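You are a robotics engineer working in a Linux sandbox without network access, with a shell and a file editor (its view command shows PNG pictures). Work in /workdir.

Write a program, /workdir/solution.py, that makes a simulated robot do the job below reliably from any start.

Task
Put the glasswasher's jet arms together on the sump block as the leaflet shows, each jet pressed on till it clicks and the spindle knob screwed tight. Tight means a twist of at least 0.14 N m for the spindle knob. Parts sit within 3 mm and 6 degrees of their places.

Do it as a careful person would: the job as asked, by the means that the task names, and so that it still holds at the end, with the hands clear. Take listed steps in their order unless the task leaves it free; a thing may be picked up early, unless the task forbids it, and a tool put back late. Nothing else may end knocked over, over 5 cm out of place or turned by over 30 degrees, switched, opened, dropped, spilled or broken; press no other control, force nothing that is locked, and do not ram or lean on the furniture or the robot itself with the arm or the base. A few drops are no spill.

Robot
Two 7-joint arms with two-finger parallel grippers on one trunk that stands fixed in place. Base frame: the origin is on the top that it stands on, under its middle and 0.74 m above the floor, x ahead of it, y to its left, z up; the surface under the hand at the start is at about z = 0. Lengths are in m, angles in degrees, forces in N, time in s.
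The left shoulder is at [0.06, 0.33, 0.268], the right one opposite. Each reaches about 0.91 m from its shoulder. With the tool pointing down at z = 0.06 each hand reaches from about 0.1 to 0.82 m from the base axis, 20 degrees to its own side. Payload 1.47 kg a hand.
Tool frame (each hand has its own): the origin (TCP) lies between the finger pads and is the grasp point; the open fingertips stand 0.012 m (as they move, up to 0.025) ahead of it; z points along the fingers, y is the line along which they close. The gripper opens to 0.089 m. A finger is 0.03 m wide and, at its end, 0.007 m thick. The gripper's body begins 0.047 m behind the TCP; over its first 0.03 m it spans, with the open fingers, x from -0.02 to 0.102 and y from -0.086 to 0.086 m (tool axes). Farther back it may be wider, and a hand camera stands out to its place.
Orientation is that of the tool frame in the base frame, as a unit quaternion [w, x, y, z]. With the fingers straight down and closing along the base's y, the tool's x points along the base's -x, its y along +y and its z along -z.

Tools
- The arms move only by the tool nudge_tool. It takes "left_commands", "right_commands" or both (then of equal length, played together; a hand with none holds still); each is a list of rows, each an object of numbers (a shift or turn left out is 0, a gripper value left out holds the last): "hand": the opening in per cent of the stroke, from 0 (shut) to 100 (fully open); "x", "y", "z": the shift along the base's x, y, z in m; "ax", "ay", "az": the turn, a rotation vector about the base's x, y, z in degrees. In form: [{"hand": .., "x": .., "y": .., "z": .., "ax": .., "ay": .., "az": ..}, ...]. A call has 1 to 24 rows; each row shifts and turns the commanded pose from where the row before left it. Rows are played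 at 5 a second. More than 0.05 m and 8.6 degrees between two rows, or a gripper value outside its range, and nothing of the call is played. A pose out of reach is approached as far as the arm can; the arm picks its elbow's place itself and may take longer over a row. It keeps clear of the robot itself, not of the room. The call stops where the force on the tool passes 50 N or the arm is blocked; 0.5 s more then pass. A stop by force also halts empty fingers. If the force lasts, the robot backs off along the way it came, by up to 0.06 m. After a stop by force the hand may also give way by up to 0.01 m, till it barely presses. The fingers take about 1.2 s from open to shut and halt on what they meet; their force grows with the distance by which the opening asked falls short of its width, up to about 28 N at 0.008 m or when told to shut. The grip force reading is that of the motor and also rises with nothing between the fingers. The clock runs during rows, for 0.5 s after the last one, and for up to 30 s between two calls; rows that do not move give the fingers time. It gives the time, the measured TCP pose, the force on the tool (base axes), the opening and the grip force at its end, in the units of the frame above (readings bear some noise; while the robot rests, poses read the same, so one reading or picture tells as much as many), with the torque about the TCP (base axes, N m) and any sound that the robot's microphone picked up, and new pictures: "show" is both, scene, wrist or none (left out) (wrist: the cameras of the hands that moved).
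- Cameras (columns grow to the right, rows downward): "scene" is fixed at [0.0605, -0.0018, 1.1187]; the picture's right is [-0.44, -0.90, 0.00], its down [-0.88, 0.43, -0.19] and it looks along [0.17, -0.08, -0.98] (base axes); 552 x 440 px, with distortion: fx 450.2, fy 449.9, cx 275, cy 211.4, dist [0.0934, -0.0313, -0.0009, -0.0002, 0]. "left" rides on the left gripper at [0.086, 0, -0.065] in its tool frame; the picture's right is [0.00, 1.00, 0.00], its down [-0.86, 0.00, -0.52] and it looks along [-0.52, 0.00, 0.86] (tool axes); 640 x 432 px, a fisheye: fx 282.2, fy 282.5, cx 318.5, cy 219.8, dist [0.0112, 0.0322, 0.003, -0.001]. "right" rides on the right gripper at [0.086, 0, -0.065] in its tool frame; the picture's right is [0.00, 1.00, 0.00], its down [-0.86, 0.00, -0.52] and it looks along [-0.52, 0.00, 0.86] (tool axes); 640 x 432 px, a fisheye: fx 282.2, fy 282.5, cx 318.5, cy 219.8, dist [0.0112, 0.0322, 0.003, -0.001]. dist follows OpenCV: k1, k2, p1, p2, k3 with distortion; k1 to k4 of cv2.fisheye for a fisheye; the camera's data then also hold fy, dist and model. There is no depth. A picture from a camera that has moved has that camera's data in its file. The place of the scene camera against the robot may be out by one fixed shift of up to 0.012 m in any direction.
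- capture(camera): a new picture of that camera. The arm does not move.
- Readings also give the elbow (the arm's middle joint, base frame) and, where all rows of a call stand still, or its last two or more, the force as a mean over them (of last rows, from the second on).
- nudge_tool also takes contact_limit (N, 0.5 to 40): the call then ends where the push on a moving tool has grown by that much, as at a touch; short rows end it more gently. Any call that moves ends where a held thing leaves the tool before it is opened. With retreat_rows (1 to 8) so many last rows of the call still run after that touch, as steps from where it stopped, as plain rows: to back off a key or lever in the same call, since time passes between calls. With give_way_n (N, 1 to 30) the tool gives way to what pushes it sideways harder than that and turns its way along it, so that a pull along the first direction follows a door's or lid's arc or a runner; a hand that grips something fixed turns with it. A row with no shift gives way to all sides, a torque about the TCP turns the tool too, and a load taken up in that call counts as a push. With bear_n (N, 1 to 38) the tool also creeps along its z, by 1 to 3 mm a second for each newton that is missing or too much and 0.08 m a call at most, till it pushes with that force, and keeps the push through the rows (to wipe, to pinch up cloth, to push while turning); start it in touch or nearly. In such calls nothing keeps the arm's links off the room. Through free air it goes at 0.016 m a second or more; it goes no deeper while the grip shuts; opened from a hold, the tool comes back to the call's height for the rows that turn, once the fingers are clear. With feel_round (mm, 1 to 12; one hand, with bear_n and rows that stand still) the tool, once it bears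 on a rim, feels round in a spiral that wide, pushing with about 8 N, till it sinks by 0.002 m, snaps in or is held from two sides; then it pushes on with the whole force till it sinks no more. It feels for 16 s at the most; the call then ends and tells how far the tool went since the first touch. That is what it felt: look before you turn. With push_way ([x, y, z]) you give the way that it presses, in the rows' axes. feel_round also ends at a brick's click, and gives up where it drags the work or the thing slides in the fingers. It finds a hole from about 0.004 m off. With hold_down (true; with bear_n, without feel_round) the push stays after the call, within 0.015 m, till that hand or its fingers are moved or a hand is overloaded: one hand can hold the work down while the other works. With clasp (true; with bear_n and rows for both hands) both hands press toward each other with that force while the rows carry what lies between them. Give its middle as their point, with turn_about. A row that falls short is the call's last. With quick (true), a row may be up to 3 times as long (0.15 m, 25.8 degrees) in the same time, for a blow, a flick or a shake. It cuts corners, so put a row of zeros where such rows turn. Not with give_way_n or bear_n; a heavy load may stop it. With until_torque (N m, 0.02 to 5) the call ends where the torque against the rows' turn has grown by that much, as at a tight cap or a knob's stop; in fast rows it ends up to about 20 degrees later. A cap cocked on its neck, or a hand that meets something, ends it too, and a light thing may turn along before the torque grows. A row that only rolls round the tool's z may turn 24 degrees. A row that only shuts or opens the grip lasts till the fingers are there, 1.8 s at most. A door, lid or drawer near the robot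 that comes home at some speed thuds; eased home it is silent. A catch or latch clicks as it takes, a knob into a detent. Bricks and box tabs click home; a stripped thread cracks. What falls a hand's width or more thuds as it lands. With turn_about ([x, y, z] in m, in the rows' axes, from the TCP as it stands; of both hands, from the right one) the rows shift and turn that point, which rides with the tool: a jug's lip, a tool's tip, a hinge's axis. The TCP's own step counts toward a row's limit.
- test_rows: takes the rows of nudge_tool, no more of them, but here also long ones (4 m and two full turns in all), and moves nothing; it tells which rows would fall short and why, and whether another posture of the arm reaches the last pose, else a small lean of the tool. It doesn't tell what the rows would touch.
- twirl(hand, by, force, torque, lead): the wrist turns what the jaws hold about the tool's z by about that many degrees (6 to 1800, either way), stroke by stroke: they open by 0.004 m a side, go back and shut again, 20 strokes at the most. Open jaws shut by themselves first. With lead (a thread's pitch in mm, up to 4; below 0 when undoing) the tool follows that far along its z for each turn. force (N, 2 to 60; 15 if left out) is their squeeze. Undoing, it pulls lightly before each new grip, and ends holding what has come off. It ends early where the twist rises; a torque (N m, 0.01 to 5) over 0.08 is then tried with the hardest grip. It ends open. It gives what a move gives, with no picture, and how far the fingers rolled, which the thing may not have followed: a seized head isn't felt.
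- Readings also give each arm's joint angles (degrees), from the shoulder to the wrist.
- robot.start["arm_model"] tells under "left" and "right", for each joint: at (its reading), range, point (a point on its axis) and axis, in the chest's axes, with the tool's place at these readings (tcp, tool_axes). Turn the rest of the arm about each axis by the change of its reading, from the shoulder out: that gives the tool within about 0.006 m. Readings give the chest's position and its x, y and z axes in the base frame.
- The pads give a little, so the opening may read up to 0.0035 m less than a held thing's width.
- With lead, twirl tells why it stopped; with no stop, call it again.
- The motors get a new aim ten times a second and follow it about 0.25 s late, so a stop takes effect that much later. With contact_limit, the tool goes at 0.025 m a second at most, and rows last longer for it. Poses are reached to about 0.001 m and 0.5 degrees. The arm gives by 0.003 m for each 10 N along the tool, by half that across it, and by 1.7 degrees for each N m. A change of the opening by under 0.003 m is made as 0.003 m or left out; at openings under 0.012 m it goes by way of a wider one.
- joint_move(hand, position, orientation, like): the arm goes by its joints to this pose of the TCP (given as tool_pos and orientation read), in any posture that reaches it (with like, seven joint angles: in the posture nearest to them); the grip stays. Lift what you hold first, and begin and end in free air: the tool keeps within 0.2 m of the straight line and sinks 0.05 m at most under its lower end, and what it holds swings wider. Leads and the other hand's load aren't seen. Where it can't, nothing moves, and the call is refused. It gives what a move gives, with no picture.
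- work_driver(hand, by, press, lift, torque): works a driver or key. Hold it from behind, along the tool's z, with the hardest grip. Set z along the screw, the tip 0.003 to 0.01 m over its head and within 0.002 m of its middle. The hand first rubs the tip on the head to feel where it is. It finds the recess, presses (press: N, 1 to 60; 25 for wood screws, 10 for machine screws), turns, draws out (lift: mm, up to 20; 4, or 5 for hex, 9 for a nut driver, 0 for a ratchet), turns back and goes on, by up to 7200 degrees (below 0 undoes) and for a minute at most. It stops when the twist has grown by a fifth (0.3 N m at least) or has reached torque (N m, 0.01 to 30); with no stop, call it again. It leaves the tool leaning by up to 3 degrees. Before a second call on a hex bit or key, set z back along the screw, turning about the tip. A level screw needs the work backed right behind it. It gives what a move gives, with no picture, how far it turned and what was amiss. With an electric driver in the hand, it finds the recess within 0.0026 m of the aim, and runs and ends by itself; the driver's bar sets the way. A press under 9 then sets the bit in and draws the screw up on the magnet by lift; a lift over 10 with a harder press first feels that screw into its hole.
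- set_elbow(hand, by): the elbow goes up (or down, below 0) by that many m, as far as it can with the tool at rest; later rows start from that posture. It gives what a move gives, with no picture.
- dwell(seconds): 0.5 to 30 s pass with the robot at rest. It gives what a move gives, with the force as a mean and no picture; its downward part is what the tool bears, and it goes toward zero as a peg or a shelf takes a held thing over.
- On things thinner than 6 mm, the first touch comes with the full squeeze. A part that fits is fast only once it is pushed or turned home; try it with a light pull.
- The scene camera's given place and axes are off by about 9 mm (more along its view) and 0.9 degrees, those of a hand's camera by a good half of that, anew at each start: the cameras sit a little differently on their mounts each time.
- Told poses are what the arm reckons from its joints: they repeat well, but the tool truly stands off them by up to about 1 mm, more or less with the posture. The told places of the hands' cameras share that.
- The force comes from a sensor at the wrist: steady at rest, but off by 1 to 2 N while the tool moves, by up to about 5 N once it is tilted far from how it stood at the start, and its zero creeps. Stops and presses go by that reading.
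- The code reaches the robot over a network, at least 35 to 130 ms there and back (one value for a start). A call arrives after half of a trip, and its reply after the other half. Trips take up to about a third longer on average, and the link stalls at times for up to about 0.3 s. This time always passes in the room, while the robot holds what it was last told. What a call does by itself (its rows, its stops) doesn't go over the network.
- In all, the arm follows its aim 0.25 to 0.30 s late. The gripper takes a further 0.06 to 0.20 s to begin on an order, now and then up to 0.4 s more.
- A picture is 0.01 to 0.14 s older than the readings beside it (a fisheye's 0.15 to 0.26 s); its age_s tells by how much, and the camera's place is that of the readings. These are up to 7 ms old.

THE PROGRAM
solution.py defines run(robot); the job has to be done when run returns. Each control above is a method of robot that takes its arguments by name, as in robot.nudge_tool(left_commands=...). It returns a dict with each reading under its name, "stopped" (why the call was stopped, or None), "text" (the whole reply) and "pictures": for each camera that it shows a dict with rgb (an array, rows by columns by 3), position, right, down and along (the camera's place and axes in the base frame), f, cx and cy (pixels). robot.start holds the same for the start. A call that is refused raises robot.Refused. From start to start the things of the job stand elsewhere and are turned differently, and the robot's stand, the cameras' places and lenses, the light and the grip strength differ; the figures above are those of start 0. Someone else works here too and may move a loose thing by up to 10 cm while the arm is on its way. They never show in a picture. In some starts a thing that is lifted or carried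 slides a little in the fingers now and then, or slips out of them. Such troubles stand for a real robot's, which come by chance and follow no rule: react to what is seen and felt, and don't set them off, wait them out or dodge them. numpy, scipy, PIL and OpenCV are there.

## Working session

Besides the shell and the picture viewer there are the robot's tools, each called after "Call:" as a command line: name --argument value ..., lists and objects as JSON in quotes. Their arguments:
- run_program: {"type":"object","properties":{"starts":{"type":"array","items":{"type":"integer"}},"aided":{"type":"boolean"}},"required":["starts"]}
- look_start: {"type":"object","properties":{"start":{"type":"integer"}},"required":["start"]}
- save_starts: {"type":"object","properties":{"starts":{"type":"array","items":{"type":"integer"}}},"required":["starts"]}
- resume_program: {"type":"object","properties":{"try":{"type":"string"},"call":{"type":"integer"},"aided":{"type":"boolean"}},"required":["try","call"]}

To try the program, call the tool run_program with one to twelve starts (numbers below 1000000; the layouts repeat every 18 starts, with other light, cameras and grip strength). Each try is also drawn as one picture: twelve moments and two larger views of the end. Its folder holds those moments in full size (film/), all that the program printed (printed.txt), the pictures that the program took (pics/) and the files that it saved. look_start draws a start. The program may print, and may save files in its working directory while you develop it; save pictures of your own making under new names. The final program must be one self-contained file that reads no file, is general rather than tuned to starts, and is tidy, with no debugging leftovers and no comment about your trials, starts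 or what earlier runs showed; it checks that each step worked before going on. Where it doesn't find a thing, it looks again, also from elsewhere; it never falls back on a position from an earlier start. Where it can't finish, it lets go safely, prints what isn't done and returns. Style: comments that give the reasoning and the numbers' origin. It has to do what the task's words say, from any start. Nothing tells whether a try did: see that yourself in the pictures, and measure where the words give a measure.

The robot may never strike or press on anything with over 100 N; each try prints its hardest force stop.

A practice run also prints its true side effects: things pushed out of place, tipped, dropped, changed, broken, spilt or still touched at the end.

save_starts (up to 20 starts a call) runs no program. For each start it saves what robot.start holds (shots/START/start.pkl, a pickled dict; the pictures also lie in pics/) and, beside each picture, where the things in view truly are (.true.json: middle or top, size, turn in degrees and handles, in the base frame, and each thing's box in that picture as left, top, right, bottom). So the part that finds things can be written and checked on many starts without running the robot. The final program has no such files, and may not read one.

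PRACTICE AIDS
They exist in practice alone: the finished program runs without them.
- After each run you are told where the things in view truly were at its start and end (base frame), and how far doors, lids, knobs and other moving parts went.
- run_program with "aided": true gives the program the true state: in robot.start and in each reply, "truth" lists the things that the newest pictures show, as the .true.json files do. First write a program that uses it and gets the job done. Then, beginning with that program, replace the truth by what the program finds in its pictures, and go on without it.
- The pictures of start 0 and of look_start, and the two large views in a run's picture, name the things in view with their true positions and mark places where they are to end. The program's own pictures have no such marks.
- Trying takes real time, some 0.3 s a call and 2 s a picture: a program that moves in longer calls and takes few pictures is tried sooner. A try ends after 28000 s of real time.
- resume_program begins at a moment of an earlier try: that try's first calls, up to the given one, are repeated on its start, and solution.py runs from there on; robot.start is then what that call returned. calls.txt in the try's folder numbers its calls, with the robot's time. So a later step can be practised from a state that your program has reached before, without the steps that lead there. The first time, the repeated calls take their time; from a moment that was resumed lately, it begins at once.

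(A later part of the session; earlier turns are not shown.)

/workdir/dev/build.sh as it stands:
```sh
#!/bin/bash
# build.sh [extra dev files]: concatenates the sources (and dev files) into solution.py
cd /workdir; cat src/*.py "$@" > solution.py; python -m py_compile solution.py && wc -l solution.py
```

```bash
cd /workdir; cat dev/end.py | head -40; for s in 145 146; do echo == $s; n=$(grep -n "STEP square" runs/050_start$s/log.txt | head -1 | cut -d: -f1); tail -n +$n runs/050_start$s/log.txt | grep -v "capture\|'rows': '1 '}" | cut -c1-150; done
```

```text
# end.py RUNS: judges the end of each try from the last truth told (result.txt if there is one)
import sys,glob,os
for r in sys.argv[1:]: print(r, os.listdir(r)[:0], [f for f in os.listdir(r) if not f.startswith(('snap','state'))])
== 145
STEP square wash arm
  #719 joint r {'position': [0.174, -0.575, 0.33]} -> [174.4, -574.5, 330.6] F[0.8, 0.2, 0.0] T[-0.01, 0.12, -0.01] w0.0 g23 t1014  
  #720 joint l {'position': [0.424, 0.262, 0.328]} -> [424.5, 262.3, 328.3] F[-0.4, 0.3, 0.1] T[-0.05, -0.06, -0.01] w43.2 g0 t1017  
  #721 joint l {'position': [0.325, -0.063, 0.29]} -> [324.9, -62.7, 290.2] F[-0.6, 0.2, -0.1] T[-0.04, -0.07, -0.01] w43.2 g0 t1020  
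  #722 nudge l {'rows': '1  hand=71'} -> [325.7, -62.3, 290.2] F[-0.6, 0.3, 0.1] T[-0.05, -0.07, -0.01] w63.1 g0 t1021  
FIT measure_block block d[1.6 2.7 0. ] r[0.  0.  0.1] at [ 327.2 -163.9    0. ] yaw -89.9 worth 0.53 
FIT measure_arm wash arm d[-3.1  0.5  0. ] r[0.  0.  0.3] at [ 326.4 -163.7   75. ] yaw -93.6 worth 0.74 
  #726 nudge l {'rows': '4 z-148.2'} -> [325.1, -62.1, 141.0] F[-0.6, 0.2, 0.3] T[-0.03, -0.08, 0.0] w63.1 g0 t1024  
FIT measure_arm wash arm d[0.6 0.2 0. ] r[ 0.   0.  -0.1] at [ 325.8 -167.3   75. ] yaw -93.7 worth 0.63 
  #729 nudge l {'rows': '1 x+0.4 z-5'} -> [325.7, -62.2, 136.3] F[-0.4, 0.4, 0.3] T[-0.06, -0.03, -0.01] w63.1 g0 t1026  
  #730 nudge l {'contact_limit': 4, 'rows': '1 z-35'} -> [325.9, -61.8, 101.7] F[-0.6, 0.3, 0.2] T[-0.04, -0.09, -0.01] w63.1 g0 t1028  
  #731 nudge l {'rows': '1  hand=0'} -> [325.9, -61.6, 101.7] F[-0.5, 0.5, 0.5] T[-0.02, -0.07, -0.01] w30.5 g28 t1029  
  #732 nudge l {'rows': '1  hand=71'} -> [325.9, -61.6, 101.6] F[-0.5, 0.2, 0.4] T[-0.03, -0.07, -0.01] w62.9 g0 t1031  
  #733 nudge l {'rows': '5 z+188.2'} -> [326.4, -62.4, 288.9] F[-0.6, 0.3, 0.1] T[-0.05, -0.09, -0.01] w62.9 g0 t1033  
  #734 joint l {'position': [0.325, -0.063, 0.29]} -> [325.6, -63.5, 289.9] F[-0.5, 0.3, 0.1] T[-0.05, -0.06, -0.01] w62.9 g0 t1034  
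  #735 nudge l {'rows': '1  hand=55'} -> [326.1, -62.6, 289.5] F[-0.6, 0.3, 0.2] T[-0.05, -0.08, -0.01] w48.7 g0 t1035  
FIT measure_block block d[0.9 2.7 0. ] r[ 0.   0.  -0.3] at [ 326.5 -164.     0. ] yaw -90.3 worth 0.61 
FIT measure_arm wash arm d[-2.4  0.6  0. ] r[0.  0.  0.1] at [ 326.3 -164.2   75. ] yaw -90.0 worth 0.81 
STEP square rinse arm
  #739 joint l {'position': [0.425, 0.262, 0.328]} -> [425.2, 262.7, 327.5] F[-0.6, 0.3, 0.4] T[-0.05, -0.08, -0.02] w48.7 g0 t1039  
  #740 joint l {'position': [0.281, 0.485, 0.33]} -> [281.4, 484.6, 329.9] F[-0.4, 0.4, 0.2] T[-0.05, -0.08, -0.01] w48.7 g0 t1041  
  #741 joint r {'position': [0.368, -0.442, 0.316]} -> [368.5, -441.4, 315.8] F[0.6, -0.1, -0.2] T[0.02, 0.08, -0.01] w0.0 g22 t1043  
  #742 joint r {'position': [0.409, -0.167, 0.29]} -> [408.7, -167.4, 290.1] F[0.7, 0.0, -0.2] T[-0.01, 0.1, -0.01] w0.0 g23 t1046  
  #743 nudge r {'rows': '1  hand=44'} -> [408.7, -167.4, 290.0] F[0.6, -0.1, -0.3] T[0.0, 0.08, -0.01] w38.9 g0 t1047  
FIT measure_block block d[ 4.7 -0.4  0. ] r[ 0.  0. -0.] at [ 330.3 -167.     0. ] yaw -89.9 worth 0.71 
FIT measure_arm rinse arm d[0.1 0.1 0. ] r[0.  0.  4.5] at [ 325.8 -166.5  117. ] yaw 4.3 worth 0.64 
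  #747 nudge r {'rows': '3 z-106.1'} -> [408.6, -167.2, 184.0] F[0.7, -0.2, -0.3] T[0.02, 0.09, -0.02] w38.9 g0 t1050  
FIT measure_arm rinse arm d[ 1.2 -1.7  0. ] r[0.  0.  0.5] at [ 326.9 -168.2  117. ] yaw 4.8 worth 0.71 
  #750 nudge r {'rows': '1 y-0.9 z-5'} -> [408.4, -168.1, 179.0] F[0.7, -0.2, -0.1] T[0.04, 0.11, -0.01] w38.9 g0 t1052  
  #751 nudge r {'contact_limit': 4, 'rows': '1 z-35'} -> [408.4, -168.2, 143.8] F[0.7, -0.1, 0.0] T[0.02, 0.09, -0.01] w38.9 g0 t1054  
  #752 nudge r {'rows': '1  hand=0'} -> [408.7, -167.4, 143.8] F[1.0, -0.6, 0.4] T[-0.01, 0.16, 0.03] w20.9 g28 t1056  
  #753 nudge r {'rows': '1  hand=44'} -> [408.7, -167.4, 143.7] F[1.0, 0.0, -0.2] T[0.0, 0.14, -0.01] w38.9 g0 t1058  
  #754 nudge r {'rows': '4 z+146.1'} -> [408.2, -167.1, 289.4] F[0.8, -0.4, -0.6] T[0.06, 0.12, -0.04] w38.9 g0 t1059  
  #755 joint r {'position': [0.409, -0.167, 0.29]} -> [408.8, -166.3, 289.7] F[0.7, -0.4, 0.0] T[0.05, 0.09, -0.01] w38.9 g0 t1060  
  #756 nudge r {'rows': '1  hand=45'} -> [408.8, -166.4, 289.6] F[0.6, -0.4, -0.2] T[0.06, 0.08, -0.02] w38.9 g0 t1061  
FIT measure_block block d[4.2 0.1 0. ] r[0. 0. 0.] at [ 329.8 -166.5    0. ] yaw -89.9 worth 0.77 
FIT measure_arm rinse arm d[1.5 0.2 0. ] r[ 0.   0.  -1.4] at [ 327.1 -166.5  117. ] yaw -0.8 worth 0.59 
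  #760 nudge r {'rows': '3 z-106.1'} -> [408.7, -166.8, 183.2] F[0.8, 0.1, -0.5] T[0.0, 0.12, -0.02] w38.9 g0 t1063  
FIT measure_arm rinse arm d[ 1.  -0.2  0. ] r[ 0.   0.  -0.2] at [ 326.6 -166.9  117. ] yaw -1.0 worth 0.67 
  #763 nudge r {'rows': '1 y-0.5 z-5'} -> [409.4, -166.5, 178.5] F[0.7, -0.2, -0.4] T[0.04, 0.1, -0.02] w38.9 g0 t1065  
  #764 nudge r {'contact_limit': 4, 'rows': '1 z-35'} -> [408.5, -167.3, 143.6] F[0.7, -0.3, -0.2] T[0.06, 0.1, -0.01] w38.9 g0 t1067  
  #765 nudge r {'rows': '1  hand=0'} -> [408.5, -167.3, 143.6] F[0.6, -0.3, 0.0] T[0.06, 0.08, -0.02] w20.9 g28 t1069  
  #766 nudge r {'rows': '1  hand=45'} -> [408.5, -167.3, 143.5] F[0.6, -0.1, -0.1] T[0.01, 0.08, -0.02] w40.1 g0 t1070  
  #767 nudge r {'rows': '4 z+146.1'} -> [408.1, -167.5, 289.2] F[0.4, -0.1, -0.6] T[0.01, 0.06, -0.02] w40.1 g0 t1071  
  #768 joint r {'position': [0.409, -0.167, 0.29]} -> [408.9, -166.5, 289.8] F[0.6, -0.3, -0.5] T[0.04, 0.08, -0.02] w40.1 g0 t1072  
  #769 nudge r {'rows': '1  hand=44'} -> [408.9, -166.6, 289.7] F[0.9, -0.2, -0.4] T[0.03, 0.13, -0.02] w40.1 g0 t1073  
FIT measure_block block d[4.2 0.2 0. ] r[ 0.   0.  -0.1] at [ 329.9 -166.5    0. ] yaw -90.0 worth 0.81 
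FIT measure_arm rinse arm d[1.9 0.2 0. ] r[ 0.   0.  -0.6] at [ 327.5 -166.5  117. ] yaw -0.7 worth 0.60 
  #773 joint r {'position': [0.368, -0.442, 0.315]} -> [368.5, -442.5, 314.9] F[0.7, -0.3, -0.4] T[0.04, 0.1, -0.02] w40.1 g0 t1076  
  #774 joint r {'position': [0.174, -0.575, 0.33]} -> [174.2, -574.7, 330.0] F[0.8, -0.1, -0.3] T[0.02, 0.11, -0.02] w40.1 g0 t1078  
The jet arms are put together.
cpu 47
== 146
STEP square wash arm
  #623 joint r {'position': [0.174, -0.575, 0.33]} -> [173.5, -575.0, 330.0] F[0.2, 0.3, -0.3] T[0.01, 0.04, 0.01] w0.0 g22 t854  
  #624 joint l {'position': [0.425, 0.262, 0.328]} -> [424.4, 262.7, 327.7] F[-0.2, 0.2, 0.1] T[-0.01, -0.03, -0.01] w43.2 g0 t858  
  #625 joint l {'position': [0.325, -0.063, 0.29]} -> [325.0, -63.0, 289.8] F[-0.3, 0.1, 0.0] T[-0.02, -0.05, -0.01] w43.2 g0 t860  
  #626 nudge l {'rows': '1  hand=71'} -> [325.1, -62.9, 289.8] F[0.0, 0.0, 0.4] T[0.0, 0.0, 0.0] w63.2 g0 t861  
FIT measure_block block d[0.4 2.3 0. ] r[ 0.   0.  -0.1] at [ 325.7 -165.     0. ] yaw -90.3 worth 0.57 
FIT measure_arm wash arm d[-2.4 -0.6  0. ] r[ 0.  0. -0.] at [ 324.8 -164.9   75. ] yaw -94.2 worth 0.77 
  #630 nudge l {'rows': '4 z-148.2'} -> [325.4, -62.2, 141.8] F[0.0, 0.3, 0.0] T[-0.04, -0.01, 0.0] w63.2 g0 t864  
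FIT measure_arm wash arm d[-1.  -0.5  0. ] r[0.  0.  0.2] at [ 324.8 -166.3   75. ] yaw -94.0 worth 0.84 
  #633 nudge l {'rows': '1 x-0.7 z-5'} -> [324.9, -63.9, 136.7] F[0.1, -0.1, 0.3] T[0.03, 0.0, 0.0] w63.2 g0 t866  
  #634 nudge l {'contact_limit': 4, 'rows': '1 z-35'} -> [325.0, -63.4, 101.2] F[-0.1, 0.0, 0.6] T[0.01, -0.02, 0.0] w63.2 g0 t868  
  #635 nudge l {'rows': '1  hand=0'} -> [325.1, -63.3, 101.3] F[-0.2, 0.2, 0.4] T[-0.01, -0.03, 0.0] w30.4 g28 t870  
  #636 nudge l {'rows': '1  hand=71'} -> [325.1, -63.3, 101.2] F[0.0, 0.0, 0.1] T[0.01, 0.0, 0.0] w62.8 g0 t871  
  #637 nudge l {'rows': '5 z+188.2'} -> [325.0, -62.5, 289.7] F[-0.2, 0.1, -0.1] T[-0.01, -0.02, -0.01] w62.8 g0 t872  
  #638 joint l {'position': [0.326, -0.063, 0.29]} -> [325.1, -63.0, 289.5] F[0.0, 0.2, 0.3] T[-0.03, 0.0, -0.01] w62.8 g0 t873  
  #639 nudge l {'rows': '1  hand=55'} -> [325.5, -63.1, 290.0] F[0.0, 0.2, 0.3] T[-0.02, -0.01, -0.01] w49.7 g0 t874  
FIT measure_block block d[-0.2  2.2  0. ] r[0.  0.  0.2] at [ 325.  -165.1    0. ] yaw -90.0 worth 0.68 
FIT measure_arm wash arm d[-1.6  0.1  0. ] r[ 0.   0.  -0.1] at [ 325.4 -165.7   75. ] yaw -90.1 worth 0.76 
STEP square rinse arm
  #643 joint l {'position': [0.425, 0.262, 0.328]} -> [424.6, 262.9, 327.9] F[0.0, 0.1, 0.3] T[-0.03, -0.01, -0.01] w49.7 g0 t878  
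  #644 joint l {'position': [0.281, 0.485, 0.33]} -> [280.7, 485.0, 330.0] F[-0.1, 0.1, 0.4] T[-0.01, -0.02, 0.0] w49.7 g0 t880  
  #645 joint r {'position': [0.367, -0.443, 0.316]} -> [367.2, -443.0, 315.1] F[-0.1, 0.5, 0.0] T[-0.03, 0.0, 0.01] w0.0 g22 t882  
  #646 joint r {'position': [0.408, -0.168, 0.29]} -> [408.7, -168.1, 290.6] F[-0.3, 0.1, -0.2] T[0.02, -0.03, 0.0] w0.0 g22 t885  
  #647 nudge r {'rows': '1  hand=46'} -> [408.7, -168.1, 290.4] F[-0.2, 0.2, -0.3] T[0.02, -0.02, 0.01] w40.4 g0 t887  
FIT measure_block block d[ 2.5 -0.3  0. ] r[0.  0.  0.1] at [ 327.7 -167.6    0. ] yaw -90.0 worth 0.79 
FIT measure_arm rinse arm d[0. 0. 0.] r[0.  0.  3.7] at [ 325.3 -167.3  117. ] yaw 4.4 worth 0.67 
  #651 nudge r {'rows': '3 z-106.1'} -> [408.4, -167.5, 184.1] F[-0.2, 0.5, 0.0] T[-0.02, -0.02, 0.01] w40.4 g0 t889  
FIT measure_arm rinse arm d[ 0.8 -1.7  0. ] r[0.  0.  0.2] at [ 326.1 -168.9  117. ] yaw 4.6 worth 0.69 
  #654 nudge r {'rows': '1 y-1.3 z-5'} -> [408.5, -169.1, 178.6] F[-0.5, 0.7, 0.0] T[-0.06, -0.05, 0.0] w40.4 g0 t891  
  #655 nudge r {'contact_limit': 4, 'rows': '1 z-35'} -> [408.0, -169.2, 143.5] F[-0.3, 0.3, 0.1] T[0.01, -0.02, 0.01] w40.4 g0 t893  
  #656 nudge r {'rows': '1  hand=0'} -> [408.0, -169.2, 143.7] F[-0.1, 0.0, 0.2] T[0.02, 0.0, 0.02] w20.8 g28 t894  
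  #657 nudge r {'rows': '1  hand=46'} -> [408.0, -169.3, 143.6] F[0.0, 0.1, 0.1] T[0.03, 0.02, 0.01] w40.8 g0 t896  
  #658 nudge r {'rows': '4 z+146.1'} -> [407.2, -169.0, 289.4] F[-0.3, 0.5, -0.2] T[-0.02, -0.03, 0.0] w40.8 g0 t897  
  #659 nudge r {'rows': '1  hand=44'} -> [407.6, -168.6, 290.1] F[-0.3, 0.3, -0.1] T[0.0, -0.03, 0.0] w38.0 g0 t898  
FIT measure_block block d[2.4 0.1 0. ] r[0.  0.  0.1] at [ 327.6 -167.2    0. ] yaw -90.0 worth 0.76 
FIT measure_arm rinse arm d[1.  0.6 0. ] r[ 0.   0.  -1.6] at [ 326.2 -166.7  117. ] yaw -1.5 worth 0.56 
  #663 nudge r {'rows': '3 y+1.3 z-106.1'} -> [407.9, -167.3, 184.1] F[-0.3, 0.3, 0.4] T[0.0, -0.04, 0.01] w38.0 g0 t901  
FIT measure_arm rinse arm d[ 0.5 -0.3  0. ] r[0.  0.  0.8] at [ 325.8 -167.6  117. ] yaw -0.7 worth 0.61 
  #666 nudge r {'rows': '1 y+1 z-5'} -> [408.8, -166.1, 178.8] F[-0.1, 0.4, 0.0] T[-0.02, 0.01, 0.01] w38.0 g0 t902  
  #667 nudge r {'contact_limit': 4, 'rows': '1 z-35'} -> [407.7, -167.2, 143.2] F[-0.3, 0.2, -0.2] T[0.02, -0.02, 0.01] w38.0 g0 t904  
  #668 nudge r {'rows': '1  hand=0'} -> [407.7, -166.9, 143.3] F[-0.1, 0.5, 0.0] T[0.02, -0.01, -0.02] w20.8 g28 t906  
  #669 nudge r {'rows': '1  hand=44'} -> [407.7, -166.9, 143.2] F[-0.1, 0.3, 0.1] T[0.01, 0.0, 0.0] w38.7 g0 t907  
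  #670 nudge r {'rows': '4 z+146.1'} -> [407.8, -166.8, 289.6] F[-0.3, 0.4, -0.2] T[-0.01, -0.02, 0.01] w38.7 g0 t908  
  #671 nudge r {'rows': '1  hand=46'} -> [408.0, -166.6, 289.7] F[-0.3, 0.6, -0.1] T[-0.05, -0.02, 0.01] w42.0 g0 t910  
FIT measure_block block d[ 2.4 -0.7  0. ] r[ 0.   0.  -0.1] at [ 327.6 -168.     0. ] yaw -90.2 worth 0.88 
FIT measure_arm rinse arm d[0.6 0.3 0. ] r[ 0.   0.  -0.4] at [ 325.8 -167.   117. ] yaw 0.3 worth 0.66 
  #675 joint r {'position': [0.368, -0.442, 0.315]} -> [367.6, -441.7, 315.9] F[-0.2, 0.2, -0.1] T[0.01, -0.01, 0.0] w42.0 g0 t912  
  #676 joint r {'position': [0.174, -0.575, 0.33]} -> [173.7, -574.7, 330.3] F[0.0, 0.3, -0.1] T[0.01, 0.02, 0.0] w42.0 g0 t914  
The jet arms are put together.
cpu 44
```

```bash
cd /workdir; cat dev/t_yaw.py; python dev/t_yaw.py 050
```

```text
import glob,re,sys,numpy as np,pickle
for run in sorted(sum((glob.glob('runs/%s*'%p) for p in sys.argv[1:]),[])):
    L=open(run+'/log.txt').read().split('\n'); ys=[]; sq={}; cur=None; last=None; arm={}
    for l in L:
        if l.startswith('STEP square'): cur=l.split()[2]
        m=re.match(r'FIT (measure_block|fit_block) block d\[.*\] r\[(.*)\] at .* yaw (\S+) worth (\S+)',l)
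        if m and l!=last and m[2].strip()!='0. 0. 0.' and float(m[4])>0.3:
            y=(float(m[3])+90+90)%180-90
            (sq.setdefault(cur,[]) if cur else ys).append(y)
        m=re.match(r'FIT measure_arm (\w+) .* yaw (\S+) worth',l)
        if m and cur: arm[m[1]]=(float(m[2])+45)%90-45
        last=l
    if not sq: continue
    md=np.median(ys); print(run[5:],'n%d med %.2f sd %.2f'%(len(ys),md,np.std(ys)),{k:np.round(np.array(v)-md,1).tolist() for k,v in sq.items()},{k:round(v-md,1) for k,v in arm.items()})
050_start142 n16 med 0.00 sd 0.24 {'wash': [0.6, -0.2], 'rinse': [0.0, 0.1, 0.2, 0.2]} {'wash': np.float64(-0.3), 'rinse': np.float64(0.2)}
050_start143 n14 med -0.30 sd 0.28 {'wash': [0.6, 0.4], 'rinse': [0.2, 0.0]} {'wash': np.float64(-0.4), 'rinse': np.float64(0.6)}
050_start144 n13 med 0.00 sd 0.43 {'wash': [-0.4], 'rinse': [0.2, 0.2]} {'wash': np.float64(-0.2), 'rinse': np.float64(0.3)}
050_start145 n14 med 0.10 sd 0.62 {'wash': [0.0, -0.4], 'rinse': [0.0, -0.1]} {'wash': np.float64(-0.1), 'rinse': np.float64(-0.8)}
050_start146 n13 med -0.20 sd 0.51 {'wash': [-0.1, 0.2], 'rinse': [0.2, 0.2, 0.0]} {'wash': np.float64(0.1), 'rinse': np.float64(0.5)}
050_start147 n14 med -0.20 sd 0.27 {'wash': [0.3, 0.5], 'rinse': [0.0, 0.1]} {'wash': np.float64(0.2), 'rinse': np.float64(0.3)}
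050_start148 n15 med 0.00 sd 0.41 {'wash': [0.6, -0.1], 'rinse': [0.4, 0.4, 0.6]} {'wash': np.float64(0.0), 'rinse': np.float64(0.0)}
050_start149 n10 med -0.10 sd 0.38 {'wash': [0.9, -0.1], 'rinse': [-0.1, -0.1, -0.1]} {'wash': np.float64(0.4), 'rinse': np.float64(-0.7)}
```

```bash
cd /workdir && dev/build.sh && wc -l solution.py && ls runs | tail -15 && awk 'length>110' solution.py | wc -l && grep -n -i 'truth\|pickle\|open(\|trial\|start [0-9]' solution.py | head
```

```text
2240 solution.py
2240 solution.py
050_start150
051_start150
052_start150
053_start150
054_start114
054_start121
054_start132
054_start134
054_start150
054_start78
055_start114
055_start121
055_start132
055_start42
055_start60
9
443:        def misses(trial):
444:            points = [model(view, trial)[keep, 0] for view, keep, _, _ in matches]
```

```bash
cd /workdir && cat src/f_find.py
```

```text
# ------------------------------------------------------------------------------ finding things

# Plans of the bench cover what the hands can reach, in cells of 3 mm.
CELL = 0.003
PLAN = np.moveaxis(np.mgrid[-0.06:0.84:CELL, -0.99:0.90:CELL], 0, -1)


def plan_of(views, z, colours):
    """The named colours on the level z as seen from above, nearer cameras counting for more."""
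    points = np.dstack([PLAN, np.full(PLAN.shape[:2], z)])
    sums, total = np.zeros((len(colours),) + PLAN.shape[:2], np.float32), 1e-6
    for view in views:
        pixels = view.project(points)
        weight = (view.sample(pixels, view.open_pixels()) * view.in_frame(pixels)
                  * (view.pos[2] / np.linalg.norm(points - view.pos, axis=-1)) ** 4)
        total = total + weight
        for layer, colour in zip(sums, colours):
            layer += weight * view.sample(pixels, colour_maps(view)[colour])
    return sums / total


def best_match(layers, pattern, radius, yaws):
    """Lays a pattern on a plan at every place and yaw; gives the best place, yaw and score.

    `pattern(x, y)` lists (layer, region, weight); the score is the weighted mean of the regions.
    """
    cells = int(radius / CELL)
    x, y = np.mgrid[-cells:cells + 1, -cells:cells + 1] * CELL
    best = (None, None, -1.0)
    for yaw in yaws:
        c, s = heading(yaw)[:2]
        score = sum(weight * cv2.filter2D(layers[layer], -1, (region / region.sum()).astype(np.float32),
                                          borderType=cv2.BORDER_CONSTANT)
                    for layer, region, weight in pattern(c * x + s * y, c * y - s * x))
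        cell = np.unravel_index(score.argmax(), score.shape)
        if score[cell] > best[2]:
            best = (vec(PLAN[cell], 0), yaw, float(score[cell]))
    return best


def closest(views, pos, count):
    return sorted(views, key=lambda view: not view.sees(pos[None])[0] or apart(view.pos, pos))[:count]


def fit_block(views, block, span):
    search = ((0, span, 0.002), (1, span, 0.002), (5, 3, 1)) if span else ()
    return fit_thing(closest(views, block.pos, 4), block, (0.003, 0.003, 0, 0, 0, 2), search)


def find_block(views):
    def pattern(x, y):
        out = np.maximum(np.abs(x) - BLOCK_HALF[0], np.abs(y) - BLOCK_HALF[1])
        return [(0, (out < 0) & (out > -0.02), 0.5), (1, (out > 0.004) & (out < 0.025), 0.5)]

    pos, yaw, score = best_match(plan_of(views, BLOCK_TOP, ("grey", "bench")), pattern, 0.16,
                                 range(0, 180, 3))
    if score < 0.6:
        return None
    # Only its two unlike wells tell the block's ends apart.
    fits = [fit_block(views, standing("block", pos, yaw + half_turn), 0.006) for half_turn in (0, 180)]
    return max(fits, key=lambda fit: fit[1])[0]


def find_leaflet(views):
    """Its front foot: a pale strip with bench before it and on both sides."""
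    def pattern(x, y):
        beside = np.abs(y) - LEAFLET_WIDTH / 2
        strip = (x > 0) & (x < 0.03)
        return [(0, strip & (beside < 0), 0.35), (1, (x < 0) & (x > -0.03) & (beside < 0), 0.35),
                (1, strip & (beside > 0) & (beside < 0.03), 0.3)]

    pos, yaw, score = best_match(plan_of(views, 0.002, ("grey", "bench")), pattern, 0.25,
                                 np.arange(-30, 31, 1.5))
    return standing("leaflet", pos, yaw) if score > 0.6 else None


def find_bench(views):
    """The bench top's far end and its two sides, where walls may stand."""
    top = plan_of(views, 0.0, ("bench",))[0] > 0.5
    rows = np.flatnonzero(top.sum(1) * CELL > 0.15)
    columns = np.flatnonzero(top.sum(0) * CELL > 0.15)
    return PLAN[rows[-1], 0, 0], PLAN[0, columns[0], 1], PLAN[0, columns[-1], 1]


def find_jet_arm(views, kind):
    def pattern(x, y):
        beside = np.abs(y) - np.interp(np.abs(x), (0, kind.reach), kind.half_widths)
        beyond = np.abs(x) - kind.reach
        return [(0, (beside < -0.002) & (beyond < 0), 0.4),
                (1, (beside > 0.003) & (beside < 0.012) & (beyond < 0), 0.3),
                (2, (beside < -0.002) & (beyond > 0) & (beyond < CAP_LENGTH), 0.3)]

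    layers = plan_of(views, kind.height - 0.002, ("grey", "bench", kind.colour))
    pos, yaw, score = best_match(layers, pattern, 0.15, range(0, 180, 2))
    if score < 0.62:
        return None
    return fit_thing(closest(views, pos, 3), standing(kind, pos, yaw), (0.003, 0.003, 0, 0, 0, 2),
                     ((0, 0.004, 0.002), (1, 0.004, 0.002), (5, 2, 1)))[0]


def rims_of(profile):
    return join(*(arc(radius / 1000, z / 1000, count=24)[:, 0] for radius, z in profile))


def coloured_rims(view, part):
    """Points round the stretch of a part that has its colour: of the filter, what shows of its collar."""
    if part.kind is not FILTER:
        return part.carry(rims_of(part.kind.profile))
    edges = edges_of(part, view)[:, 0]
    return part.carry(edges[np.hypot(edges[:, 0], edges[:, 1]) > FILTER.radius - 0.001])


def likeness(view, thing):
    """How well a patch of the part's colour fills just the part's outline; None if out of sight."""
    rims = coloured_rims(view, thing)
    if view.sees(rims).mean() < 0.9:
        return None
    pixels = view.project(rims)
    pad = 4 + int(0.006 * view.lens["f"] / np.linalg.norm(thing.pos - view.pos))
    corner = np.maximum(pixels.min(0).astype(int) - pad - 1, 0)
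    end = pixels.max(0).astype(int) + pad + 2
    window = np.s_[corner[1]:end[1], corner[0]:end[0]]
    colour, bench = (colour_maps(view)[name][window] for name in (thing.kind.colour, "bench"))

    def filled(outline):
        mask = np.zeros(colour.shape, np.uint8)
        corners = cv2.convexHull(np.round((outline - corner) * 16).astype(np.int32))
        return cv2.fillConvexPoly(mask, corners, 1, cv2.LINE_8, 4)

    inside = filled(pixels)
    away = cv2.distanceTransform(1 - inside, cv2.DIST_L2, 3)
    around = (away > 1.5) & (away <= pad)
    inside = cv2.erode(inside, np.ones((2, 2), np.uint8))
    if thing.kind is FILTER and thing.local(view.pos)[2] < FILTER.height:
        # Seen from its foot, the mesh hides most of the collar.
        inside &= 1 - filled(view.project(thing.carry(rims_of(FILTER.profile[:2]))))
    elif thing.kind in (RING, FILTER):
        inside &= 1 - filled(view.project(thing.carry(arc(thing.kind.bore, thing.kind.height)[:, 0])))
    if not inside.any() or not around.any():
        return None
    # The bench around it tells a real part from its drawing in the leaflet.
    score = (colour[inside > 0].mean() * max(1 - 2.5 * colour[around].mean(), 0)
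             * ramp(bench[around].mean(), 0.0, 0.35))
    if thing.kind is FILTER and thing.fallen:
        # Little of its collar may show, so its grey mesh has to speak for it as well.
        mesh = view.project(thing.carry(line(0.015 * UP, 0.03 * UP, 8)[:, 0]))
        score *= 0.6 + 2 * view.sample(mesh, colour_maps(view)["grey"]).mean()
    return score


def shifted_to(view, pixel, part, middle=None):
    """The part so shifted on the bench that a point of it, or else its colour, lies behind a pixel."""
    way, middle = view.ray(pixel), coloured_rims(view, part).mean(0) if middle is None else middle
    return Thing(part.kind, part.pos + view.pos + way * (middle[2] - view.pos[2]) / way[2] - middle, part.rot)


def poses_in(view, kind, tilts):
    """How parts of this kind would rest if the patches of their colour were such parts."""
    mask = (colour_maps(view)[kind.colour] * view.open_pixels() > 0.5).astype(np.uint8)
    _, labels, boxes, middles = cv2.connectedComponentsWithStats(mask)
    depth = cv2.distanceTransform(mask, cv2.DIST_L2, 3)
    peaks = np.argwhere((depth == cv2.dilate(depth, np.ones((15, 15)))) & (depth > 3))
    poses = [resting(kind, (0, 0), yaw, tilt) for tilt in tilts
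             for yaw in (range(0, 360, 20) if tilt % 180 else (0,))]

    def size(pixel, pixels):
        """The length on the bench of so many pixels, against the part's diameter."""
        way = view.ray(pixel)
        distance = (kind.height / 2 - view.pos[2]) / way[2] if way[2] < -0.3 else 0
        return pixels * distance / view.lens["f"] / (2 * kind.radius)

    longest = 1.6 * math.hypot(1, kind.height / (2 * kind.radius))
    spots = [(pixel, poses) for box, pixel in zip(boxes[1:], middles[1:])
             if 0.6 < size(pixel, max(box[2:4])) < longest]
    # A part that has merged with a shadow or a neighbour still shows as a bulge of its own width.
    spots += [(vec(u, v), poses[:1]) for v, u in peaks if 0.7 < size(vec(u, v), 2 * depth[v, u]) < 1.4
              and size(vec(u, v), max(boxes[labels[v, u], 2:4])) > longest]
    return [shifted_to(view, pixel, shifted_to(view, pixel, part)) for pixel, parts in spots for part in parts]


def find_round(views, kind, tilts, taken, least):
    """Parts of this kind on the bench with their scores, the best first, clear of `taken` things."""
    rated = []
    for part in (part for view in views for part in poses_in(view, kind, tilts)):
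        if any(covers(other, part.middle) for other in taken):
            continue
        scores = [score for view in views if apart(view.pos, part.pos) < 1.8 * view.pos[2]
                  and (score := likeness(view, part)) is not None]
        if scores:
            # Other things hide a part from some sides, so the better half of the views decides.
            rated.append((np.mean(sorted(scores)[len(scores) // 2:]), part))
    found = []
    for score, part in sorted(rated, key=lambda pair: -pair[0]):
        if score > least and all(apart(part.middle, other.middle) > 1.7 * kind.radius for _, other in found):
            found.append((score, part))
    return found


def patch_outline(view, part):
    """The outline, to a third of a pixel, of the patch of the part's colour that is nearest to it."""
    mask = (colour_maps(view)[part.kind.colour] * view.open_pixels()).astype(np.float32)
    mask = (cv2.resize(mask, None, fx=3, fy=3) > 0.5).astype(np.uint8)
    outlines = [(contour[:, 0] - 1) / 3 for contour in cv2.findContours(
        mask, cv2.RETR_EXTERNAL, cv2.CHAIN_APPROX_NONE)[0] if len(contour) > 150]
    return min(outlines, key=lambda pixels: np.linalg.norm(pixels.mean(0) - view.project(part.middle)),
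               default=None)


def match_outline(view, outline, part):
    """Shifts a part onto an outline; gives how far they still differ (px) and the part so shifted.

    They are compared by how far each reaches in 36 directions. Blur may shrink a patch all round.
    """
    ways = unit(arc(1, 0)[:, 0, :2])
    for _ in range(2):
        pixels = view.project(coloured_rims(view, part))
        gaps = (outline @ ways.T).max(0) - (pixels @ ways.T).max(0)
        shift = 2 * gaps @ ways / len(ways)
        part = shifted_to(view, view.project(part.middle) + shift, part, part.middle)
    return np.std(gaps - ways @ shift) + 0.1 * abs(gaps.mean() + 1), part


def socket_sign(view, part):
    """For a jet whose foot would face the camera, 1 if its dark socket shows and -1 if not; else 0."""
    if part.kind not in (BLUE_JET, RED_JET) or unit(part.local(view.pos))[2] > -0.5:
        return 0
    inner, outer = (view.sample(view.project(part.carry(arc(radius, 0)[:, 0]))).mean()
                    for radius in (0.002, 0.006))
    return 1 if inner < 0.8 * outer else -1


def rests(part, tilt, yaws):
    """The part at rest with this tilt and its middle where it is, in each of the yaws if that matters."""
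    for yaw in yaws if tilt % 180 else (part.yaw,):
        pose = resting(part.kind, part.middle, yaw, tilt)
        yield Thing(part.kind, pose.pos + (part.middle - pose.middle) * (1, 1, 0), pose.rot)


def fit_loose(view, part):
    span, spin = max(0.009, part.kind.height / 3 * part.fallen), 5 if 10 < part.tilt < 170 else 0
    return fit_thing([view], part, (0.003, 0.003, 0, 0, 0, spin), ((0, span, 0.001), (1, span, 0.001)))


def nipples_missing(view, arm):
    """The share of an arm's nipples for which the picture shows nothing but bench, 5 mm either way."""
    spots = arm.carry(np.array([[vec(side * x + off, 0, arm.kind.height + NIPPLE_HEIGHT / 2)
                                 for off in np.linspace(-0.005, 0.005, 5)]
                                for x in arm.kind.nipples for side in (1, -1)]))
    bench = view.sample(view.project(spots[view.sees(spots[:, 2])]), colour_maps(view)["bench"])
    return bench.min(1).mean() if len(bench) else 0


def fit_loose_arm(view, arm):
    """Fits an arm as it ought to lie and, unless that is convincing, in all the ways in which it can fall."""
    level = standing(arm.kind, arm.pos * (1, 1, 0), arm.yaw)
    upright = fit_thing([view], level, (0.003, 0.003, 0, 0, 0, 2),
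                        ((0, 0.009, 0.0015), (1, 0.015, 0.001), (5, 1.8, 0.6)), level.rot)
    # An upright arm shows 60 per cent of these edges or more, one that is upside down about half.
    if upright[1] > 0.6:
        return upright
    search = (0, 0.009, 0.003), (1, 0.015, 0.0015), (4, 4, 2), (5, 2.1, 0.7)
    # One of its ends may have come to lie on something else.
    propped = fit_thing([view], Thing(arm.kind, level.pos + 0.008 * UP, level.rot),
                        (0.002, 0.002, 0.002, 1, 2, 1), search + ((2, 0.008, 0.004),), level.rot)
    fallen = [fit_thing([view], pose, (0.002, 0.002, 0, 2 * (tilt > 90), 1, 1), search, level.rot)
              for tilt in arm.kind.tilts for pose in rests(arm, tilt, (arm.yaw, arm.yaw + 180))]

    def rating(fit):
        seen, worth = fit
        if 75 < seen.tilt < 105:
            # Few edges tell which way its nipples point.
            return worth - 0.3 * nipples_missing(view, seen)
        # Its two faces look much alike, but it rests flat on the one and askew on the other.
        return worth + 0.12 * (fit is upright) - (10 < seen.tilt < 130 or seen.tilt > 170)

    return max([upright, propped, *fallen], key=rating)


def rate_by_edges(view, part):
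    """Ways of resting as (rating, worth, part), by the share of their edges that is found."""
    tilts = (0, *part.kind.tilts)
    # Seen from afar and end on, one that lies may have passed for one that stands a little way off.
    nearby = [pose for _, pose in find_round([view], part.kind, tilts, [], 0.4)
              if apart(pose.middle, part.middle) < part.kind.height]
    for pose in chain([part], nearby, *(rests(part, tilt, range(0, 360, 15)) for tilt in tilts)):
        seen, worth = fit_loose(view, pose)
        # Turned end for end, the filter and the knob have much the same edges. The filter's collar
        # has to be yellow, though, and upside down the knob shows a collar that is hard to find.
        hint = min(likeness(view, seen) or 0, 0.8) if part.kind is FILTER else 0.25 * (seen.tilt > 170)
        yield worth + hint + 0.1 * (pose is part), worth, seen


def rate_by_outline(view, part, outline):
    """Edges that are found speak for a way of resting, an outline that differs speaks against it."""
    seen, worth = fit_loose(view, part)
    fits = [(seen, worth, 0.1 - min(match_outline(view, outline, seen)[0], 1.2))]
    for tilt in (0, *part.kind.tilts):
        poses = rests(part, tilt, range(0, 360, 6))
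        misfit, pose = min((match_outline(view, outline, pose) for pose in poses), key=lambda pair: pair[0])
        fits.append((*fit_thing([view], pose, (0.001, 0.001, 0, 0, 0, 0)), -min(misfit, 1.2)))
    return [(worth + bonus + 0.3 * socket_sign(view, seen), worth, seen)
            for seen, worth, bonus in fits if apart(seen.middle, part.middle) < 0.03]


def find_again(view, part):
    """A loose part as a close look shows it, however it rests, or None if it is not there."""
    if isinstance(part.kind, JetArm):
        seen, worth = fit_loose_arm(view, part)
        return seen if worth > 0.4 else None
    # Black parts merge with their shadows, and of the filter only the collar has a colour.
    outline = None if part.kind in (PIPE, KNOB, FILTER) else patch_outline(view, part)
    rated = rate_by_edges(view, part) if outline is None else rate_by_outline(view, part, outline)
    rating, worth, seen = max(rated, key=lambda entry: entry[0], default=(0, 0, None))
    return seen if worth > 0.4 or rating > 1 else None


def find_crescent(view, arm, x):
    """Shifts an arm along itself till a nipple's side, which is always in shade, is where it shows."""
    radius, foot = arm.kind.nipple_radius, vec(x, 0, arm.kind.height)
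    facing = bearing(arm.local(view.pos) - foot)
    side = join(*(arc(radius, z, facing - 50, 100, 7) for z in np.linspace(0.001, 0.0045, 4)))
    beside = join(arc(radius + 0.0012, 0, facing - 90, 180, 14),
                  arc(radius - 0.0012, NIPPLE_HEIGHT, facing - 70, 140, 10))
    shifts = np.arange(-0.004, 0.0041, 0.00025)[:, None] * vec(1, 0, 0)
    dark, light = (np.log(view.sample(view.project(arm.carry(foot + shifts[:, None] + edges[:, 0])))
                          + 10).mean((1, 2)) for edges in (side, beside))
    best = (light - dark).argmax()
    # The side is about 0.3 darker; a tenth of that may be no more than grain.
    return Thing(arm.kind, arm.carry(shifts[best]), arm.rot) if light[best] - dark[best] > 0.1 else arm


def covers(thing, pos):
    """Whether a place on the bench is taken up by that thing."""
    x, y, _ = thing.local(pos)
    if isinstance(thing.kind, Round):
        return apart(thing.middle, pos) < thing.kind.radius + apart(thing.middle, thing.pos) + 0.005
    if isinstance(thing.kind, JetArm):
        return abs(x) < thing.kind.reach + CAP_LENGTH + 0.008 and abs(y) < thing.kind.radius
    if thing.kind == "leaflet":
        return x > 0 and abs(y) < LEAFLET_WIDTH / 2 + 0.005
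    return abs(x) < BLOCK_HALF[0] + PLATE_RIM and abs(y) < BLOCK_HALF[1] + PLATE_RIM
```

```bash
cd /workdir && grep -n '.\{111,\}' src/*.py; sed -n 1,60p solution.py; python -m pyflakes solution.py 2>&1 | head
```

```text
src/b_kit.py:144:    return Thing(kind, vec(pos[:2], foot), turn("z", yaw) @ turn("x" if isinstance(kind, JetArm) else "y", tilt))
src/f_find.py:178:    return [shifted_to(view, pixel, shifted_to(view, pixel, part)) for pixel, parts in spots for part in parts]
src/h_room.py:23:        top = np.vstack([arm_edges(kind)[:, 0], face(kind.reach + CAP_LENGTH, kind.half_widths[1], kind.height)])
src/i_scene.py:142:                if part.kind in self.missing() and not any(covers(other, part.middle) for other in self.loose):
src/i_scene.py:203:        choices.sort(key=lambda choice: strain(choice[1], choice[0].pos, choice[2]) + strain(choice[1], seat.pos))
src/j_job.py:41:        for vias in sorted((a + b for a, b in product([[]] + havens(start), [[]] + havens(posture))), key=len):
src/j_job.py:69:            if any(way.hand is other.hand and apart(way.pos, other.pos) < 0.05 and way.room < other.room + 0.0008
src/j_job.py:138:                         (0.002, 0.002, 0, 0, 0, turns), span and ((0, span, 0.001), (1, span, 0.001)), edges=edges)
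src/j_job.py:160:        return fit_thing([view.past(self.scene.fitted())], self.scene.seat(step), (0.001, 0.001, 0.001, 0, 0, turns),
import copy
import math
from dataclasses import dataclass
from itertools import chain, product

import cv2
import numpy as np
from scipy.optimize import least_squares
from scipy.spatial.transform import Rotation


# ---------------------------------------------------------------------------------- geometry

UP = np.array([0.0, 0.0, 1.0])


def vec(*parts):
    return np.hstack(parts).astype(float)


def unit(v):
    return v / np.maximum(np.linalg.norm(v, axis=-1, keepdims=True), 1e-12)


def turn(axis, degrees):
    return Rotation.from_euler(axis, degrees, degrees=True).as_matrix()


def wrap(degrees, period=360.0):
    return (degrees + period / 2) % period - period / 2


def heading(degrees):
    return vec(math.cos(math.radians(degrees)), math.sin(math.radians(degrees)), 0)


def bearing(v):
    return math.degrees(math.atan2(v[1], v[0]))


def apart(a, b):
    """Distance between two places as seen from above."""
    return math.hypot(a[0] - b[0], a[1] - b[1])


def pointing_down(yaw, lean=0.0):
    """Tool axes with the fingers down and the hand camera looking toward `yaw`.

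    A lean swings the fingertips toward `yaw`, about the line along which they close.
    """
    return turn("z", yaw) @ turn("y", -lean) @ np.diag([-1.0, 1.0, -1.0])


def yaw_of(rot):
    return bearing(rot[:, 1]) - 90.0


def lean_of(rot):
    return math.degrees(math.atan2(-rot[2, 0], -rot[2, 2]))
python3.13: No module named pyflakes
```

```bash
cd /workdir && cp -r src src_bak11 && sed -n 142,145p src/b_kit.py; sed -n 21,25p src/h_room.py; sed -n 138,146p src/i_scene.py; sed -n 201,205p src/i_scene.py; sed -n 38,44p src/j_job.py; sed -n 66,73p src/j_job.py; sed -n 134,140p src/j_job.py; sed -n 157,163p src/j_job.py
```

```text
    sine, cosine = math.sin(math.radians(tilt)), math.cos(math.radians(tilt))
    foot = max(radius * sine - z * cosine for radius, z in kind.profile) / 1000 if tilt else 0
    return Thing(kind, vec(pos[:2], foot), turn("z", yaw) @ turn("x" if isinstance(kind, JetArm) else "y", tilt))

        points = [arc(np.interp(z, heights, radii), z, count=24)[:, 0] for z in levels]
    elif isinstance(kind, JetArm):
        top = np.vstack([arm_edges(kind)[:, 0], face(kind.reach + CAP_LENGTH, kind.half_widths[1], kind.height)])
        points = [top, top * (1, 1, 0)] if thing.fallen else [top]
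    elif kind == "block":
            rated = [pair for kind in ROUND_KINDS if kind in self.missing()
                     for pair in find_round(views, kind, (0,) + kind.tilts * fallen, taken, least)]
            # The pipe and the knob are both black, so the best matches of all kinds choose first.
            for _, part in sorted(rated, key=lambda pair: -pair[0]):
                if part.kind in self.missing() and not any(covers(other, part.middle) for other in self.loose):
                    self.loose.append(part)

    def ways_to_pick(self, part, hand, lean, also=(), along=0.0, askew=0, stretch=0.5):
        """Ways to a part past all obstacles and those `also` given.
        parts, seat = self.parts(step.kind), self.seat(step)
        choices = [(part, hand, lean) for part in parts if not part.fallen for hand, lean in holds]
        choices.sort(key=lambda choice: strain(choice[1], choice[0].pos, choice[2]) + strain(choice[1], seat.pos))
        return chain(((choice[0], self.ways_to_pick(*choice), None) for choice in choices),
                     *(self.plans_to_right(part) for part in parts if part.fallen),
        start, least = hand.joints, min(0.02, room(hand.joints) - 0.002, room(posture) - 0.002)
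        if room(posture) < 0.002:
            return None
        for vias in sorted((a + b for a, b in product([[]] + havens(start), [[]] + havens(posture))), key=len):
            legs = list(zip([start] + vias, vias + [posture]))
            if all(room(joints) >= least for a, b in legs for joints in np.linspace(a, b, 14)):
                # A swing has to keep near the straight line, so a long one is made in parts.
        refused = []
        for way in ways:
            # Where the robot has refused a pose, one within 5 cm and 25 degrees needs more room.
            if any(way.hand is other.hand and apart(way.pos, other.pos) < 0.05 and way.room < other.room + 0.0008
                   and np.trace(way.rot.T @ other.rot) > 2.8 for other in refused):
                continue
            if self.travel(way.hand, way.posture):
                if not way.hand.load:

    def measure_block(self, view, edges=edges_of, span=0.006):
        turns = 1 if edges is edges_of else 0
        return fit_thing([view.past(view.screens + self.scene.fitted())], self.scene.block,
                         (0.002, 0.002, 0, 0, 0, turns), span and ((0, span, 0.001), (1, span, 0.001)), edges=edges)

    def measure_arm(self, step, view, swing):

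    def shows_seated(self, view, step):
        turns = 0 if isinstance(step.kind, Round) else 2
        return fit_thing([view.past(self.scene.fitted())], self.scene.seat(step), (0.001, 0.001, 0.001, 0, 0, turns),
                         ((0, 0.003, 0.001), (1, 0.003, 0.001)))[1] > 0.3

    # -- taking and leaving
```

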